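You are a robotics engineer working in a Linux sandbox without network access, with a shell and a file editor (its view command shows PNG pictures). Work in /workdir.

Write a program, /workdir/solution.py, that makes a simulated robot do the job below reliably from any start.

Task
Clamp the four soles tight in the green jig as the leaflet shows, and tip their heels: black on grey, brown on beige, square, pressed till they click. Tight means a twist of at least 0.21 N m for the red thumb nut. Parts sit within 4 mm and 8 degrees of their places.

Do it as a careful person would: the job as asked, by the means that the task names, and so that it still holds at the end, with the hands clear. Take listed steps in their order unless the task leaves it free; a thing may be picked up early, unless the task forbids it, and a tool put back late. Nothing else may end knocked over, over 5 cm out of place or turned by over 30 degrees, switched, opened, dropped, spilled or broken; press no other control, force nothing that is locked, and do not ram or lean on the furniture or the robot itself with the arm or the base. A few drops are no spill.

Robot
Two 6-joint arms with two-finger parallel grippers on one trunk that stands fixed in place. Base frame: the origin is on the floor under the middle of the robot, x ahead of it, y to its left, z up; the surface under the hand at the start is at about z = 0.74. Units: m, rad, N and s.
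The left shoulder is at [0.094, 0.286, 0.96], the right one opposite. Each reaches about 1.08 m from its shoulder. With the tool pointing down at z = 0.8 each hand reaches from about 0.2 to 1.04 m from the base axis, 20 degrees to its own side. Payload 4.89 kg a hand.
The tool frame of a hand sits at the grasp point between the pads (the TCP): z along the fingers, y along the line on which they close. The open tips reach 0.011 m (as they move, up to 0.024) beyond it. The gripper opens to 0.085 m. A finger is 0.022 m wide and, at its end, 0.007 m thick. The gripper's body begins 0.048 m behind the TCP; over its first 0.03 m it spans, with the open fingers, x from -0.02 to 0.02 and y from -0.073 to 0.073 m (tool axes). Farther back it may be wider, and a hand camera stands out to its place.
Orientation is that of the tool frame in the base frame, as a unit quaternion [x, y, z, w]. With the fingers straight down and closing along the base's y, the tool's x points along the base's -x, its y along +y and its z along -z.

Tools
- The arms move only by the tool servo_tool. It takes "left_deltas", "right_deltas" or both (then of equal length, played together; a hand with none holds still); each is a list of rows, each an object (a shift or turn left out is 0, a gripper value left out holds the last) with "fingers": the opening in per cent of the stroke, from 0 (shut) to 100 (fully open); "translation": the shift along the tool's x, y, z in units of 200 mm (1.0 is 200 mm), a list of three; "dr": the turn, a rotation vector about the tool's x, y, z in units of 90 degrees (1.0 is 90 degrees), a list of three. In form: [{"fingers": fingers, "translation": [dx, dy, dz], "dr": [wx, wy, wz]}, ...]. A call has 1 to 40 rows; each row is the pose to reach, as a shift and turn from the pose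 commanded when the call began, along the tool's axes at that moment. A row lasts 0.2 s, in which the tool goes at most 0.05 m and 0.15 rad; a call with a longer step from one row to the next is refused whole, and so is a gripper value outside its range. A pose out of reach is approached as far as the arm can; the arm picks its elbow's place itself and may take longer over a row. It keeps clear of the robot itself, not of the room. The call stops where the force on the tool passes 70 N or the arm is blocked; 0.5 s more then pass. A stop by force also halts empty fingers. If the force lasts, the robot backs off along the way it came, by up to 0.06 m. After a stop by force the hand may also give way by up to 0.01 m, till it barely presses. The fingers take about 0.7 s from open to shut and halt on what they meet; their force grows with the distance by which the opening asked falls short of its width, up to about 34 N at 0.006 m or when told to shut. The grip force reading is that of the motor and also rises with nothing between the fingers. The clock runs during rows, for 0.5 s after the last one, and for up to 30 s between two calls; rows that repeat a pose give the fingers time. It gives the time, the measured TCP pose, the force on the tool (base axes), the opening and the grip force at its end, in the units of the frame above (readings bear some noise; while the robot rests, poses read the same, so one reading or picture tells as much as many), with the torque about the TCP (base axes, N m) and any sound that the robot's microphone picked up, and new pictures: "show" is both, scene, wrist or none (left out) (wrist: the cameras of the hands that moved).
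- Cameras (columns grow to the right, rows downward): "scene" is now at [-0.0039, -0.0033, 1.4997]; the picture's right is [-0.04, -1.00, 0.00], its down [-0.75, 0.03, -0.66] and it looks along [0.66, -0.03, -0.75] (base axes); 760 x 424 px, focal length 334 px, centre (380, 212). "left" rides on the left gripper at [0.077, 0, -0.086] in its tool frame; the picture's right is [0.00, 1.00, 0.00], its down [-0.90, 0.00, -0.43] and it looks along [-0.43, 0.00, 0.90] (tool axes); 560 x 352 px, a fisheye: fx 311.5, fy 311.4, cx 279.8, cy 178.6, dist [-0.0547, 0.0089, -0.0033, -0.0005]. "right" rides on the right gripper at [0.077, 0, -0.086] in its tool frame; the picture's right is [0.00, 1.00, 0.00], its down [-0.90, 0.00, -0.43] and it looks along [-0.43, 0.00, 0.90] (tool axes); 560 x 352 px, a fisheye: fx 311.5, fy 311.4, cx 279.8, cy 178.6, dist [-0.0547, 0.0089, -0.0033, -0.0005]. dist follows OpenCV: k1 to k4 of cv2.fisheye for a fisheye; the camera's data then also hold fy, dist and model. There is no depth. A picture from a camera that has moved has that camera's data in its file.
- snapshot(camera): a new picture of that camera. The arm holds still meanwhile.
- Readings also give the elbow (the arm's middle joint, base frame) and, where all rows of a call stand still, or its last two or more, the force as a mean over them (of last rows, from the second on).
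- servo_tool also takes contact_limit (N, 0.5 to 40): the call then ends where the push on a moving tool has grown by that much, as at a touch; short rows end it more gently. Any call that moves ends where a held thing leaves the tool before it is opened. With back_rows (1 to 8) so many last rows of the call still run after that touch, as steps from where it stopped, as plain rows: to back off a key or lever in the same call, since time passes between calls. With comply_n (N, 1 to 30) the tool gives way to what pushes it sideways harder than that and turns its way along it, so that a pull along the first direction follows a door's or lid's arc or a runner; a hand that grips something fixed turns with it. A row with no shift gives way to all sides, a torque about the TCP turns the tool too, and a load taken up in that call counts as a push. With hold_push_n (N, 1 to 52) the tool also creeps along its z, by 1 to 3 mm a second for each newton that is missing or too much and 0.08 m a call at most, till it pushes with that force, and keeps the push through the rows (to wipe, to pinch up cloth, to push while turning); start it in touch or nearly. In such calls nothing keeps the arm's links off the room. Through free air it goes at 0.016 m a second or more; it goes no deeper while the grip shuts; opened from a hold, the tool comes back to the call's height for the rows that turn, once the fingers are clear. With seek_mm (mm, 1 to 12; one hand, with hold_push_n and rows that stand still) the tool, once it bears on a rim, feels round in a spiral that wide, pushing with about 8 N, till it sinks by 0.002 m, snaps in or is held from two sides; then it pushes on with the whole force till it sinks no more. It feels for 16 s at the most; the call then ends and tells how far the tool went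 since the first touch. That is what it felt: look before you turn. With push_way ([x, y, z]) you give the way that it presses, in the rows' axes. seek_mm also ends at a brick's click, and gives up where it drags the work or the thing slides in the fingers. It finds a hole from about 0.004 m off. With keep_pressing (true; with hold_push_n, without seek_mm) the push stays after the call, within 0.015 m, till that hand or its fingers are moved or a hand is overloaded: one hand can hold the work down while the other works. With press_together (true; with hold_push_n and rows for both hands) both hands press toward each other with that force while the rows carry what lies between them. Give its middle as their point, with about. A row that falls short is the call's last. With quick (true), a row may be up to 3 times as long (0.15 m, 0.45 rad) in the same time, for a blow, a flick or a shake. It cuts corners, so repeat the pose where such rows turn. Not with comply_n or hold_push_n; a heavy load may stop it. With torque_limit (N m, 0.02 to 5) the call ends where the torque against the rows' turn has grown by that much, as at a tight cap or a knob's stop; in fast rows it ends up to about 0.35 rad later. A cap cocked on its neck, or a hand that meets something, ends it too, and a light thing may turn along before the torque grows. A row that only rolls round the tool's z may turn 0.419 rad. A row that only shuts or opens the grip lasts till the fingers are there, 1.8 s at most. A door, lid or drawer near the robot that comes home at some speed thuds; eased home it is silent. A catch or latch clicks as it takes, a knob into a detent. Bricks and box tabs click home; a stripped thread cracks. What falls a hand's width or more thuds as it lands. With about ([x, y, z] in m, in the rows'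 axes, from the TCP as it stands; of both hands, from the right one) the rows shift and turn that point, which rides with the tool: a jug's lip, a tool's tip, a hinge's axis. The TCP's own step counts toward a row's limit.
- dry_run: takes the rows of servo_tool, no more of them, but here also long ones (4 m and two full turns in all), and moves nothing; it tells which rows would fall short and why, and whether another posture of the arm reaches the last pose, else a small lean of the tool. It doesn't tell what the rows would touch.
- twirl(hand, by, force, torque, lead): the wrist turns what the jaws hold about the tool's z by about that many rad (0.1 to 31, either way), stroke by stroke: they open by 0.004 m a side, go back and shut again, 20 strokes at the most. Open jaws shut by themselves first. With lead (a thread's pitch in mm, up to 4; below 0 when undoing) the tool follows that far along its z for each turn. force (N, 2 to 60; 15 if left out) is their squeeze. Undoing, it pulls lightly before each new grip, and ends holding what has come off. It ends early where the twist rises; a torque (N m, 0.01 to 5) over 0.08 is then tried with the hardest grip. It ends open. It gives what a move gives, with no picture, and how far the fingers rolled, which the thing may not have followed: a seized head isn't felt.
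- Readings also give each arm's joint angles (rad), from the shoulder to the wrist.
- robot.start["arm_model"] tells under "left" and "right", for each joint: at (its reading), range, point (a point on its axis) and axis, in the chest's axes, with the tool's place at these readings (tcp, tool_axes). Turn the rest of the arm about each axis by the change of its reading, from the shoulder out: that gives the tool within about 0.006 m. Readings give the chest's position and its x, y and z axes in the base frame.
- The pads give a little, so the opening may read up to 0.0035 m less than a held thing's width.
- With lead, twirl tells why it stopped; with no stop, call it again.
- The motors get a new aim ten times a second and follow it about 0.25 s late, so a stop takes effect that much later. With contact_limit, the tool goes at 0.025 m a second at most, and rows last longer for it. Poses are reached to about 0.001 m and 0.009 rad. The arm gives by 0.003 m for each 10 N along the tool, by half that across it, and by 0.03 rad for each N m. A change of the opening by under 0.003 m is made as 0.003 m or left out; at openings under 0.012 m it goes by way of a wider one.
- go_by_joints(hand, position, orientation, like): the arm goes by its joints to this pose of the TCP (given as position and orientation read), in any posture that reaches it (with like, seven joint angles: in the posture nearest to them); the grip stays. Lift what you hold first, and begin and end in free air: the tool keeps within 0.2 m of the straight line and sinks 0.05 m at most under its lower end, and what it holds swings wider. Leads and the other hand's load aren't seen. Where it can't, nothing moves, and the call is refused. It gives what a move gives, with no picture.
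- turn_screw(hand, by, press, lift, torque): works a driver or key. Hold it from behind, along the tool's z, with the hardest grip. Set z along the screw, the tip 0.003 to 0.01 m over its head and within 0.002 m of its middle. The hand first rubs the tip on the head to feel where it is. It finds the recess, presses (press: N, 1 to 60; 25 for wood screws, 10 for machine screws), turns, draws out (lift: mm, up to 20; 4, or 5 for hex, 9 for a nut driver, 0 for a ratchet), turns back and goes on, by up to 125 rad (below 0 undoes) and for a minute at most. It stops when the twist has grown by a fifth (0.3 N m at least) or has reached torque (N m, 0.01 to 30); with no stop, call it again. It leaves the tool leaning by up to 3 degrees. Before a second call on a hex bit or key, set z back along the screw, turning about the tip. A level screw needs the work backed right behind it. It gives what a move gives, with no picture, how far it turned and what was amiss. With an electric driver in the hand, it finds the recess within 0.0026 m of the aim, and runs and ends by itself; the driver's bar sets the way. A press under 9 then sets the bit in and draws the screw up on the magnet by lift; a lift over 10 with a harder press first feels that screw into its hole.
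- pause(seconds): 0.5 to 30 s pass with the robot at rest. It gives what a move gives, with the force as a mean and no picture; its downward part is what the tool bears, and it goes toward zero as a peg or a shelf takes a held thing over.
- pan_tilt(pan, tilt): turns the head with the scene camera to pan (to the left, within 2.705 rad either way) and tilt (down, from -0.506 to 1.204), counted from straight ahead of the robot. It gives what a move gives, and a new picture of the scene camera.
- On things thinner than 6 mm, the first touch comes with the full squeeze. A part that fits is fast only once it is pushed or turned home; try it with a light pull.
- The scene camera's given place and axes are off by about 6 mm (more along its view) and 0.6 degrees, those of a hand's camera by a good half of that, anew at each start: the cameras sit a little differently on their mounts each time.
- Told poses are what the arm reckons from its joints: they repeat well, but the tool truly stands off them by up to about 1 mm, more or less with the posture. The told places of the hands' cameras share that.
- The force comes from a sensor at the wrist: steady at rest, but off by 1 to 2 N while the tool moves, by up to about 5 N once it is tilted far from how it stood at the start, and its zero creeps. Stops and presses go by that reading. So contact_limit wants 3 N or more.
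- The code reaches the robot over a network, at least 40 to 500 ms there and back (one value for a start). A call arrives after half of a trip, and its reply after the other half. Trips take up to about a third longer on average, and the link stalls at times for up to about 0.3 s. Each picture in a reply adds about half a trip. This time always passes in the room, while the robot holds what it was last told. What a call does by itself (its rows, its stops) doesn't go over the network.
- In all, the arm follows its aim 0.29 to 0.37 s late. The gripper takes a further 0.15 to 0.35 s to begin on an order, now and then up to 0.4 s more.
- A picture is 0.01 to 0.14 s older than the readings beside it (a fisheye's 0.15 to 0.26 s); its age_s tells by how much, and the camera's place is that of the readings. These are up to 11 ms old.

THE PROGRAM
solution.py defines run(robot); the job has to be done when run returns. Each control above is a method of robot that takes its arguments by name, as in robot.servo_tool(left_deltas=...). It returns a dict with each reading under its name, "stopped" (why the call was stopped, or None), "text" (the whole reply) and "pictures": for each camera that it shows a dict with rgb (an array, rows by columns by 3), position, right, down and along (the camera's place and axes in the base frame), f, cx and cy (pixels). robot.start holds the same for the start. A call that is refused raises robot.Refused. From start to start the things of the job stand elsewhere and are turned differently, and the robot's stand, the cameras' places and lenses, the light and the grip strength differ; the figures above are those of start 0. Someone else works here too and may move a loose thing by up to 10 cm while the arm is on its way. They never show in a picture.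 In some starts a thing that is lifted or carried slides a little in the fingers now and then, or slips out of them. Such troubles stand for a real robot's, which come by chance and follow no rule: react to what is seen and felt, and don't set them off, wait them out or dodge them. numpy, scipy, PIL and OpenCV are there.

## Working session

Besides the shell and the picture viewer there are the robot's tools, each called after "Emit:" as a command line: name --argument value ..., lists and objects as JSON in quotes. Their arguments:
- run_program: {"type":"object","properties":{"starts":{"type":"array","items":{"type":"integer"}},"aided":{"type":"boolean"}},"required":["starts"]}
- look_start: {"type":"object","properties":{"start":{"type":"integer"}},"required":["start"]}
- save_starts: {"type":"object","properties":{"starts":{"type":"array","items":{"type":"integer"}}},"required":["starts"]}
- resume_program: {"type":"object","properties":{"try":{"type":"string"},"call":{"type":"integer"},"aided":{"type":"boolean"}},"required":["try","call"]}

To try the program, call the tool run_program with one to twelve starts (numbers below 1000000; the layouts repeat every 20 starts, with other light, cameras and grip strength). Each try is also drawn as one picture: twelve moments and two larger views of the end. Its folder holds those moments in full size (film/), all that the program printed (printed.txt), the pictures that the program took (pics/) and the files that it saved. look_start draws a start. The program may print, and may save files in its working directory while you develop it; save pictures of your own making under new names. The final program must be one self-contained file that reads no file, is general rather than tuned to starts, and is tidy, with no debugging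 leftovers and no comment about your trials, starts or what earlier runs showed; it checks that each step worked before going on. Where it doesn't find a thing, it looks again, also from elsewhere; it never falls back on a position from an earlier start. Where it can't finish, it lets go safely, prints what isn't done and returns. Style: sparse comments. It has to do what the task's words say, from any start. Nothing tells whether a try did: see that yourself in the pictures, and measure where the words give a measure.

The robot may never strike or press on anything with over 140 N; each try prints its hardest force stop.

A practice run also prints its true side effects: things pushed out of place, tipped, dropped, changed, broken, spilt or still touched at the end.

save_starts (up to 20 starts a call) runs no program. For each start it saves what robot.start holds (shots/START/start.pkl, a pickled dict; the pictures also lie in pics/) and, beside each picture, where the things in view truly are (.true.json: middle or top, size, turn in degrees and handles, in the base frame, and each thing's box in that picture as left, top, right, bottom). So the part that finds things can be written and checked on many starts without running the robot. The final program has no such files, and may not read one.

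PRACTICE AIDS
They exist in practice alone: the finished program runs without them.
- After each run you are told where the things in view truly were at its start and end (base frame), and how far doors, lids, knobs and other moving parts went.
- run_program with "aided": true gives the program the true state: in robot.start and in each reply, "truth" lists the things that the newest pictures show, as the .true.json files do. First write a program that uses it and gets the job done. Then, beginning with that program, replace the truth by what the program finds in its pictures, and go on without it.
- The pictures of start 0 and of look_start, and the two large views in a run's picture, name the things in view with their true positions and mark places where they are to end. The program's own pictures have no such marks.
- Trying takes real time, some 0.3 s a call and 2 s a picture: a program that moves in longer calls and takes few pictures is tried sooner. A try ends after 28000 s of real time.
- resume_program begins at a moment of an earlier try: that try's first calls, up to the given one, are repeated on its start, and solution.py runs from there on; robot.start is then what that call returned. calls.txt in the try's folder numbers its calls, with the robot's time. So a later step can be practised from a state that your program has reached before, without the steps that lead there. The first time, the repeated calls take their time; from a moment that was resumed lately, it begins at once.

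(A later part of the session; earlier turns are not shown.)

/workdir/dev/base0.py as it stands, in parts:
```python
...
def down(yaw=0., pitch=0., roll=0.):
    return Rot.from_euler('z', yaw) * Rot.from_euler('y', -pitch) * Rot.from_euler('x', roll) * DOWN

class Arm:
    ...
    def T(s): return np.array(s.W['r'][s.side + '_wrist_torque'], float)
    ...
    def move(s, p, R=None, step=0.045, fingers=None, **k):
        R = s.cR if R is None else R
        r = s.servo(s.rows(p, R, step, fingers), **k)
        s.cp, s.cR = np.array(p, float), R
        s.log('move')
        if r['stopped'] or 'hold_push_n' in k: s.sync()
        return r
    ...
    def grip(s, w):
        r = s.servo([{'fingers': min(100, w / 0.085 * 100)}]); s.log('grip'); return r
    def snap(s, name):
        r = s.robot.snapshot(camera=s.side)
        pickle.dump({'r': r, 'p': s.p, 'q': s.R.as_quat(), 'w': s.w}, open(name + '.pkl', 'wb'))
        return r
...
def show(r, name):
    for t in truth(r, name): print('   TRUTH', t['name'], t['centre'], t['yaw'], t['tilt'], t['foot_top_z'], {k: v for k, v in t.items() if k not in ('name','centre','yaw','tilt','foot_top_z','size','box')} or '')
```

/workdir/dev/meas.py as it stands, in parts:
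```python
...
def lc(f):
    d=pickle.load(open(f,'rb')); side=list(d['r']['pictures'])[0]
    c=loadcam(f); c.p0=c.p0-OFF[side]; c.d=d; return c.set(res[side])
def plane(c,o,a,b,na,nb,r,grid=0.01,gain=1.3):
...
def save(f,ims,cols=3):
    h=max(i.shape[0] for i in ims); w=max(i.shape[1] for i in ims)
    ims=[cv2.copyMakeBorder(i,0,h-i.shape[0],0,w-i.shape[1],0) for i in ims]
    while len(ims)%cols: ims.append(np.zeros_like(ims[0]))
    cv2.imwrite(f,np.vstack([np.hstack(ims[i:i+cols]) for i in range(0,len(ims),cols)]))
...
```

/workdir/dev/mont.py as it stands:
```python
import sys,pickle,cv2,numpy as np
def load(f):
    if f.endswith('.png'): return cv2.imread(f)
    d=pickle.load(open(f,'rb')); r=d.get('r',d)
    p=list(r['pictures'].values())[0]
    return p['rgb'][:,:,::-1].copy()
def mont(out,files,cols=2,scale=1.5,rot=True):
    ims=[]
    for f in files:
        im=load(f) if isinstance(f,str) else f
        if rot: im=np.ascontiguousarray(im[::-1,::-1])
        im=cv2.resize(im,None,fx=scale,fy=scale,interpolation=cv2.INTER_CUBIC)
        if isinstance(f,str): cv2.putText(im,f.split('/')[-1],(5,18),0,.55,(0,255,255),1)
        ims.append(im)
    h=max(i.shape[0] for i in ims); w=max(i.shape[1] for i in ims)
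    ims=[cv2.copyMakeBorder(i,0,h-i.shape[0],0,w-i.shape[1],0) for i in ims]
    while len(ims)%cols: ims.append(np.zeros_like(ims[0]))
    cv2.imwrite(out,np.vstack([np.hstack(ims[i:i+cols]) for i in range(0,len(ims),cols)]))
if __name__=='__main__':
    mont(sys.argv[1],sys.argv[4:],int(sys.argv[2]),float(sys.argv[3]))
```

```bash
cd /workdir
python3 - <<'EOF'
import pickle,cv2,numpy as np
ims=[]
for i in range(20):
    d=pickle.load(open(f'shots/{i}/start.pkl','rb'))
    ims.append(cv2.resize(d['pictures']['scene']['rgb'][40:400,100:660,::-1],None,fx=.8,fy=.8,interpolation=cv2.INTER_AREA))
cv2.imwrite('v/m.png',np.vstack([np.hstack(ims[i:i+4]) for i in range(0,20,4)]))
for s in ('left','right'):
    m=d['arm_model'][s]
    print(s, m if not isinstance(m,dict) else {k:v for k,v in m.items()})
print({k:v for k,v in d['pictures']['left'].items() if k!='rgb'})
print([k for k in d])
EOF
```

```text
left {'at': [0.16982, 0.00559, 0.0, 1.68843, 1.69402, 1.5708, 0.16982], 'range': [[-2.96706, 2.96706], [-1.65806, 1.95477], [0.0, 0.0], [0.03491, 2.86234], [-1.15192, 4.76475], [-2.96706, 2.96706], [-3.05433, 3.05433]], 'point': [[0.06, 0.42, 0.0], [0.0367, 0.284, 0.0], [0.0367, 0.284, 0.0], [0.0612, 0.4127, 0.425], [0.4446, 0.3469, 0.3768], [0.4231, 0.2217, 0.3768], [0.5217, 0.2048, 0.2768]], 'axis': [[0.0, 0.0, -1.0], [0.1691, 0.9856, 0.0], [0.0, 0.0, 0.0], [0.1691, 0.9856, 0.0], [-0.1691, -0.9856, 0.0], [0.9856, -0.1691, -0.0001], [0.0001, 0.0001, 1.0]], 'slides': [False, False, False, False, False, False, False], 'tcp': [0.5217, 0.2048, 0.1347], 'tool_axes': [[-1.0, 0.0001, 0.0001], [0.0001, 1.0, -0.0001], [-0.0001, -0.0001, -1.0]]}
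right {'at': [0.06859, 0.16877, 0.0, 1.56591, 1.73451, 1.57027, 0.06859], 'range': [[-2.96706, 2.96706], [-1.65806, 1.95477], [0.0, 0.0], [0.03491, 2.86234], [-1.15192, 4.76475], [-2.96706, 2.96706], [-3.05433, 3.05433]], 'point': [[0.06, -0.42, 0.0], [0.0505, -0.2823, 0.0], [0.0505, -0.2823, 0.0], [0.1308, -0.4081, 0.419], [0.5166, -0.3816, 0.355], [0.5079, -0.2549, 0.355], [0.6076, -0.248, 0.255]], 'axis': [[0.0, 0.0, 1.0], [-0.0685, 0.9976, 0.0], [0.0, 0.0, 0.0], [-0.0685, 0.9976, 0.0], [0.0685, -0.9976, 0.0], [-0.9977, -0.0685, 0.0002], [-0.0002, 0.0004, -1.0]], 'slides': [False, False, False, False, False, False, False], 'tcp': [0.6076, -0.248, 0.1129], 'tool_axes': [[-1.0, 0.0, 0.0002], [0.0, 1.0, 0.0004], [-0.0002, 0.0004, -1.0]]}
{'position': array([0.4455, 0.205 , 1.1804]), 'right': array([ 1.e-04,  1.e+00, -1.e-04]), 'down': array([ 9.021e-01, -1.000e-04,  4.315e-01]), 'along': array([ 4.315e-01, -2.000e-04, -9.021e-01]), 'f': 311.5, 'cx': 279.8, 'cy': 178.6, 'fy': 311.4, 'dist': array([-0.0547,  0.0089, -0.0033, -0.0005]), 'model': 'fisheye', 'age_s': 0.202}
['stopped', 'text', 't', 'left_position', 'left_orientation', 'left_contact_force', 'left_wrist_torque', 'left_gripper_width', 'left_grasp_force', 'left_joint angles', 'left_elbow', 'right_position', 'right_orientation', 'right_contact_force', 'right_wrist_torque', 'right_gripper_width', 'right_grasp_force', 'right_joint angles', 'right_elbow', 'chest position', 'chest axes', 'head pan, tilt', 'pictures', 'arm_model']
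```

View /workdir/v/m.png

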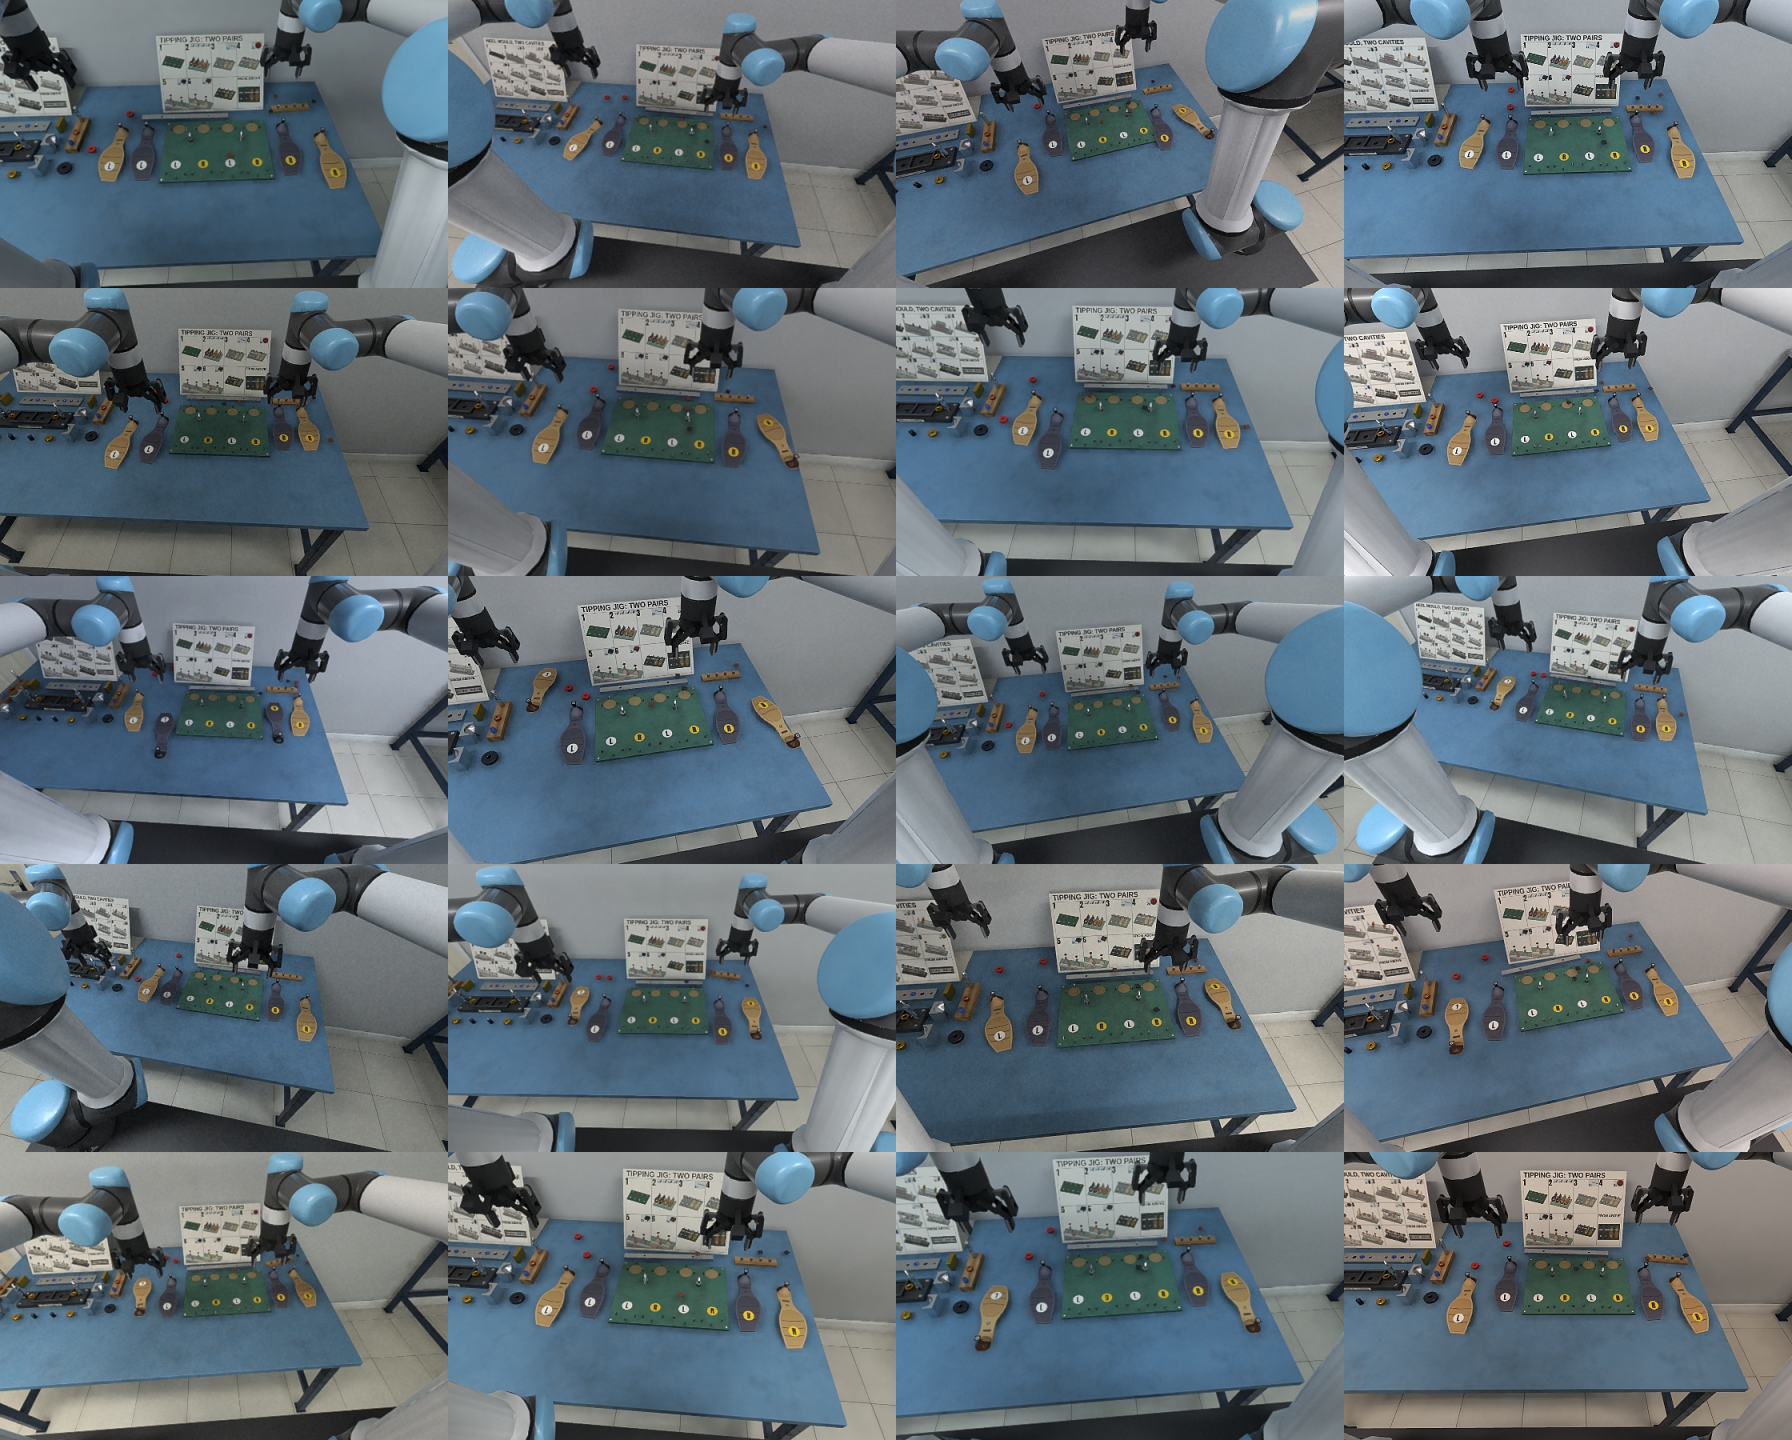

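```bash
cd /workdir && python3 dev/mont.py v/m.png 2 1.5 runs/003_start0/other{0,24,40,85}.pkl; grep -n "other" -B6 -A3 runs/003_start0/solution.py | tail -30
```

```text
76-    R.move([0.78, -0.17, 0.88], down(1.57, 0.6)); R.snap('leafside')
77-    R.move([0.6, -0.3, 1.0], down())
78-    for w in (0.06, 0.04, 0.03, 0.018, 0):
79-        R.grip(w); R.snap(f'fing{int(w*1000)}')
80-    R.grip(0.085)
81-    R.move([0.55, -0.08, 0.95], down(1.0, 1.1))
82:    L.move([0.6, 0.1, 0.95], down(-0.57)); R.snap('other85')
83-    for w in (0.04, 0.024, 0):
84:        L.grip(w); R.snap(f'other{int(w*1000)}')
```

View /workdir/v/m.png

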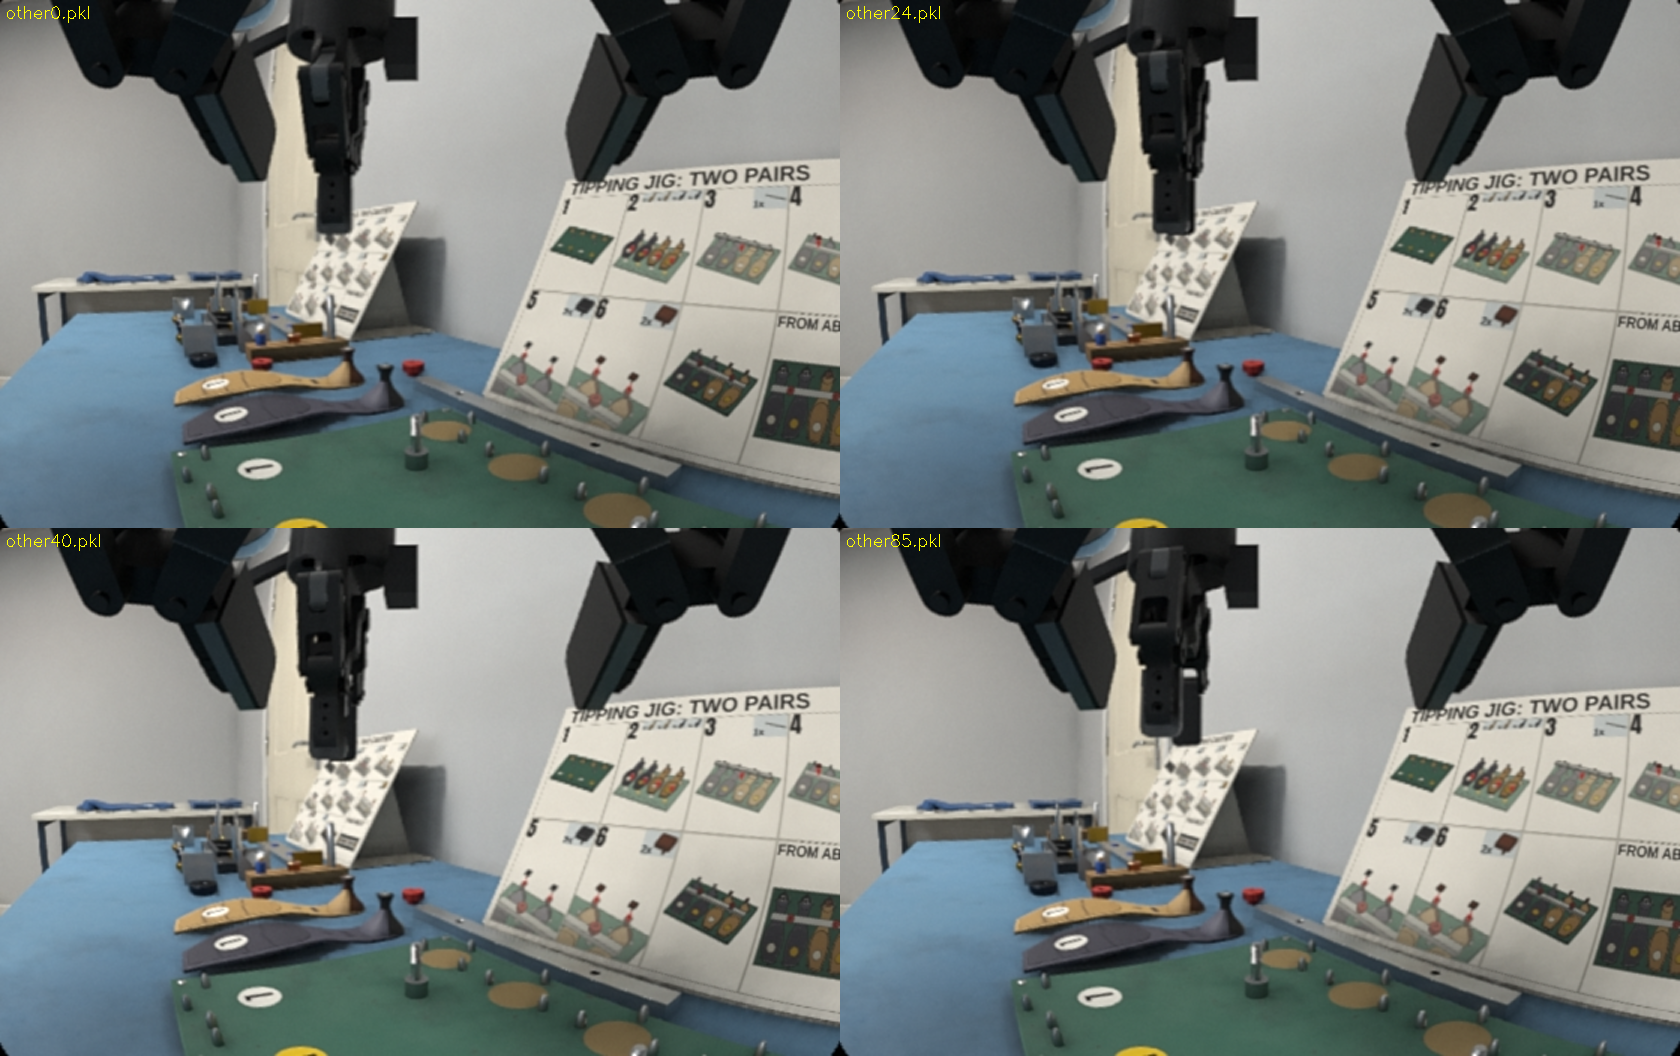

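```bash
cd /workdir && python3 - <<'EOF'
import json,collections,numpy as np
OFF={0:(0,0),1:(0,.1),2:(0,-.15),3:(0,-.05),4:(.1,.05),5:(0,.1),6:(.05,0),7:(0,-.05),8:(.05,.05),9:(0,-.05),10:(0,-.05),11:(.1,.1),12:(.1,.15),13:(.05,.05),14:(0,-.05),15:(0,-.15),16:(.1,-.05),17:(0,.05),18:(0,-.05),19:(.05,-.05)}
json.dump(OFF,open('dev/off.json','w'))
d=collections.defaultdict(set)
for i in range(20):
    for c in ('scene','left','right'):
        for t in json.load(open(f'shots/{i}/pics/000_{c}.true.json'))['things']:
            if any(k in t['name'] for k in ('sole','clamp bar','red thumb','peg tip')): continue
            d[t['name'],tuple(t['size'])].add((round(t['centre'][0]-OFF[i][0],3),round(t['centre'][1]-OFF[i][1],3),t['foot_top_z'][1],t['yaw']))
for k,v in d.items(): print(k,sorted(v)[:6])
EOF
cat > dev/exp_hand.py <<'EOF'

def run(robot):
    W = {'r': robot.start}
    L, R = Arm(robot, 'left', W), Arm(robot, 'right', W)
    R.move([0.55, -0.25, 1.04], down(1.2, 1.2))
    for k, yaw in enumerate((-0.37, 1.2)):
        L.move([0.64, 0.0, 1.0], down(yaw))
        for w in (0.085, 0.03):
            L.grip(w); R.snap(f'hand{k}_{int(w*1000)}')
            pickle.dump((L.p, L.R.as_quat()), open(f'pose{k}.pkl', 'wb'))
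    L.move([0.6, 0.3, 1.0], down(0))
    R.move([0.6, -0.3, 1.0], down(0))
    L.move([0.8, 0.36, 1.0], down(0)); r = L.snap('l0'); show(r, 'leaflet')
    L.move([0.8, 0.36, 0.95], down(1.2)); r = L.snap('l1'); show(r, 'leaflet')
    L.move([0.8, 0.36, 0.95], down(-1.2)); r = L.snap('l2'); show(r, 'leaflet')
    L.move([0.62, 0.55, 1.0], down(0, 0.3)); r = L.snap('l3'); show(r, 'leaflet')
EOF
cat dev/base0.py dev/exp_hand.py > solution.py
```

```text
('tip holder', (0.16, 0.04, 0.026)) [(0.758, -0.376, 0.766, -97.0), (0.805, -0.315, 0.766, -90.0), (0.832, -0.319, 0.766, -86.0), (0.869, -0.318, 0.766, -102.0)]
('water coupling', (0.017, 0.017, 0.035)) [(0.645, 0.525, 0.79, 90.0)]
('seat core', (0.048, 0.048, 0.016)) [(0.55, 0.525, 0.757, -90.0)]
('copper sprue bush', (0.022, 0.022, 0.033)) [(0.7, 0.525, 0.779, -90.0)]
('cavity block', (0.029, 0.054, 0.052)) [(0.55, 0.602, 0.792, -90.0), (0.65, 0.602, 0.792, 90.0)]
('guide pillar', (0.014, 0.014, 0.096)) [(0.765, 0.525, 0.84, -90.0)]
('tipping leaflet', (0.42, 0.193, 0.265)) [(0.93, 0.007, 1.005, -90.0), (0.936, 0.003, 1.005, -91.0), (0.937, 0.0, 1.005, -90.0)]
('drilled holder', (0.044, 0.164, 0.026)) [(0.705, 0.525, 0.766, -90.0)]
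('brass thumb nut', (0.03, 0.03, 0.019)) [(0.53, 0.69, 0.759, 90.0)]
```

Emit:
run_program --starts '[0]' --aided true

```text
start 0: the program ran to its end; ended at 35 s after 21 calls; force stops 0; side effects: none; picture: runs/016_start0/film.png
truly, at the start (base frame, m): left grey sandal sole middle [0.618, 0.263, 0.763], turned -178.0 degrees; right grey sandal sole middle [0.618, -0.263, 0.763], turned 179.0 degrees; left beige sandal sole middle [0.618, 0.369, 0.763], turned 179.0 degrees; right beige sandal sole middle [0.561, -0.402, 0.763], turned 180.0 degrees; clamp bar middle [0.792, 0.123, 0.747], turned 90.0 degrees; red thumb nut middle [0.814, 0.35, 0.749], turned -23.0 degrees; red thumb nut middle [0.628, 0.453, 0.749], turned 167.0 degrees; black peg tip middle [0.806, -0.231, 0.748], turned 64.0 degrees; black peg tip middle [0.862, -0.427, 0.748], turned -114.0 degrees; brown peg tip middle [0.904, -0.268, 0.748], turned -102.0 degrees; brown peg tip middle [0.571, -0.046, 0.76], turned 11.0 degrees; tip holder middle [0.832, -0.319, 0.753], turned -86.0 degrees; water coupling middle [0.645, 0.525, 0.772], turned 90.0 degrees; seat core middle [0.55, 0.525, 0.748], turned -90.0 degrees; copper sprue bush middle [0.7, 0.525, 0.762], turned -90.0 degrees; cavity block middle [0.55, 0.602, 0.766], turned -90.0 degrees
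truly, at the end (base frame, m): left grey sandal sole middle [0.618, 0.263, 0.763], turned -178.0 degrees; right grey sandal sole middle [0.618, -0.263, 0.763], turned 179.0 degrees; left beige sandal sole middle [0.618, 0.369, 0.763], turned 179.0 degrees; right beige sandal sole middle [0.561, -0.402, 0.763], turned 180.0 degrees; clamp bar middle [0.792, 0.123, 0.747], turned 90.0 degrees; red thumb nut middle [0.814, 0.35, 0.749], turned -23.0 degrees; red thumb nut middle [0.628, 0.453, 0.749], turned 167.0 degrees; black peg tip middle [0.806, -0.231, 0.748], turned 64.0 degrees; black peg tip middle [0.862, -0.427, 0.748], turned -114.0 degrees; brown peg tip middle [0.904, -0.268, 0.748], turned -102.0 degrees; brown peg tip middle [0.571, -0.046, 0.76], turned 11.0 degrees; water coupling middle [0.645, 0.525, 0.772], turned 90.0 degrees; cavity block middle [0.65, 0.602, 0.766], turned 90.0 degrees; copper sprue bush middle [0.7, 0.525, 0.762], turned -90.0 degrees; cavity block middle [0.55, 0.602, 0.766], turned -90.0 degrees; guide pillar middle [0.765, 0.525, 0.792], turned -90.0 degrees
r move p [ 0.5497 -0.2502  1.0401] err [-0.3 -0.2  0.1] rot [ 0.004 -0.001 -0.004] t 3.1 F [ 0.8 -1.3 -1.2] T [0.21 0.05 0.16] w 0.0853 g 0.2  
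l move p [0.6393 0.0006 1.0002] err [-0.7  0.6  0.2] rot [ 0.004  0.001 -0.002] t 6.7 F [ 0.   0.  -0.2] T [0.03 0.01 0.  ] w 0.0853 g 0.1  
l grip p [ 0.6392 -0.0004  1.0004] err [-0.8 -0.4  0.4] rot [ 0.004  0.001 -0.002] t 8.4 F [ 0.6  0.3 -0.4] T [-0.03  0.11  0.01] w 0.0853 g 0.1  
l grip p [ 0.6393 -0.0004  1.0004] err [-0.7 -0.4  0.4] rot [ 0.004  0.001 -0.002] t 10.3 F [ 0.2  0.1 -0.3] T [0.   0.04 0.01] w 0.0301 g 0.1  
l move p [ 0.6398 -0.0006  0.9997] err [-0.2 -0.6 -0.3] rot [ 0.001 -0.002 -0.002] t 13.7 F [-0.3 -0.1 -0.3] T [ 0.02 -0.03  0.  ] w 0.0301 g 0.0  
l grip p [ 0.6397 -0.0006  1.    ] err [-0.3 -0.6  0. ] rot [ 0.001 -0.002 -0.002] t 15.4 F [-0.1 -0.2 -0.6] T [0.02 0.   0.01] w 0.0853 g 0.2  
l grip p [ 0.6397 -0.0006  1.0001] err [-0.3 -0.6  0.1] rot [ 0.001 -0.002 -0.002] t 17.3 F [-0.1  0.2 -0.2] T [-0.03  0.    0.  ] w 0.0301 g 0.0  
l move p [0.5997 0.2997 1.0007] err [-0.3 -0.3  0.7] rot [-0.004 -0.002  0.004] t 20.0 F [ 0.1 -0.1 -0.3] T [0.03 0.01 0.  ] w 0.0301 g 0.1  
r move p [ 0.6004 -0.3     1.0002] err [0.4 0.  0.2] rot [0.    0.002 0.002] t 23.2 F [-0.6 -0.8  0.6] T [ 0.1 -0.1  0. ] w 0.0853 g 0.1  
l move p [0.8002 0.3594 1.0003] err [ 0.2 -0.6  0.3] rot [ 0.     0.004 -0.006] t 24.9 F [ 0.   0.1 -0.4] T [-0.03  0.03  0.01] w 0.0301 g 0.0  
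l move p [0.7996 0.3596 0.9502] err [-0.4 -0.4  0.2] rot [-0.001  0.004  0.005] t 27.6 F [0.1 0.1 0.4] T [-0.02  0.02  0.  ] w 0.0301 g 0.1  
l move p [0.7999 0.3599 0.9496] err [-0.1 -0.1 -0.4] rot [ 0.001  0.002 -0.003] t 32.1 F [ 0.3  0.  -0.2] T [-0.01  0.05 -0.01] w 0.0301 g 0.0  
l move p [0.6201 0.5497 0.9996] err [ 0.1 -0.3 -0.4] rot [-0.006 -0.001 -0.003] t 34.9 F [ 0.8  1.4 -0.6] T [-0.17  0.08 -0.07] w 0.0301 g 0.1
```

```bash
cd /workdir && python3 - <<'EOF'
import sys; sys.path.insert(0,'dev')
from meas import *
ims=[]
for k in (0,1):
    p,q=pickle.load(open(f'runs/016_start0/pose{k}.pkl','rb')); R=Rot.from_quat(q).as_matrix()
    for w in (85,30):
        c=lc(f'runs/016_start0/hand{k}_{w}.pkl')
        c.R=R.T@c.R; c.p=R.T@(c.p-p)
        ims.append(plane(c,[0,0,-0.08],X if k==0 else Y,Z,0.25,0.24,0.00055,grid=0.02,gain=2.5))
save('v/m.png',ims,4)
EOF
python3 dev/mont.py v/m2.png 2 1.3 runs/016_start0/l{0,1,2,3}.pkl
```

```text
(no output)
```

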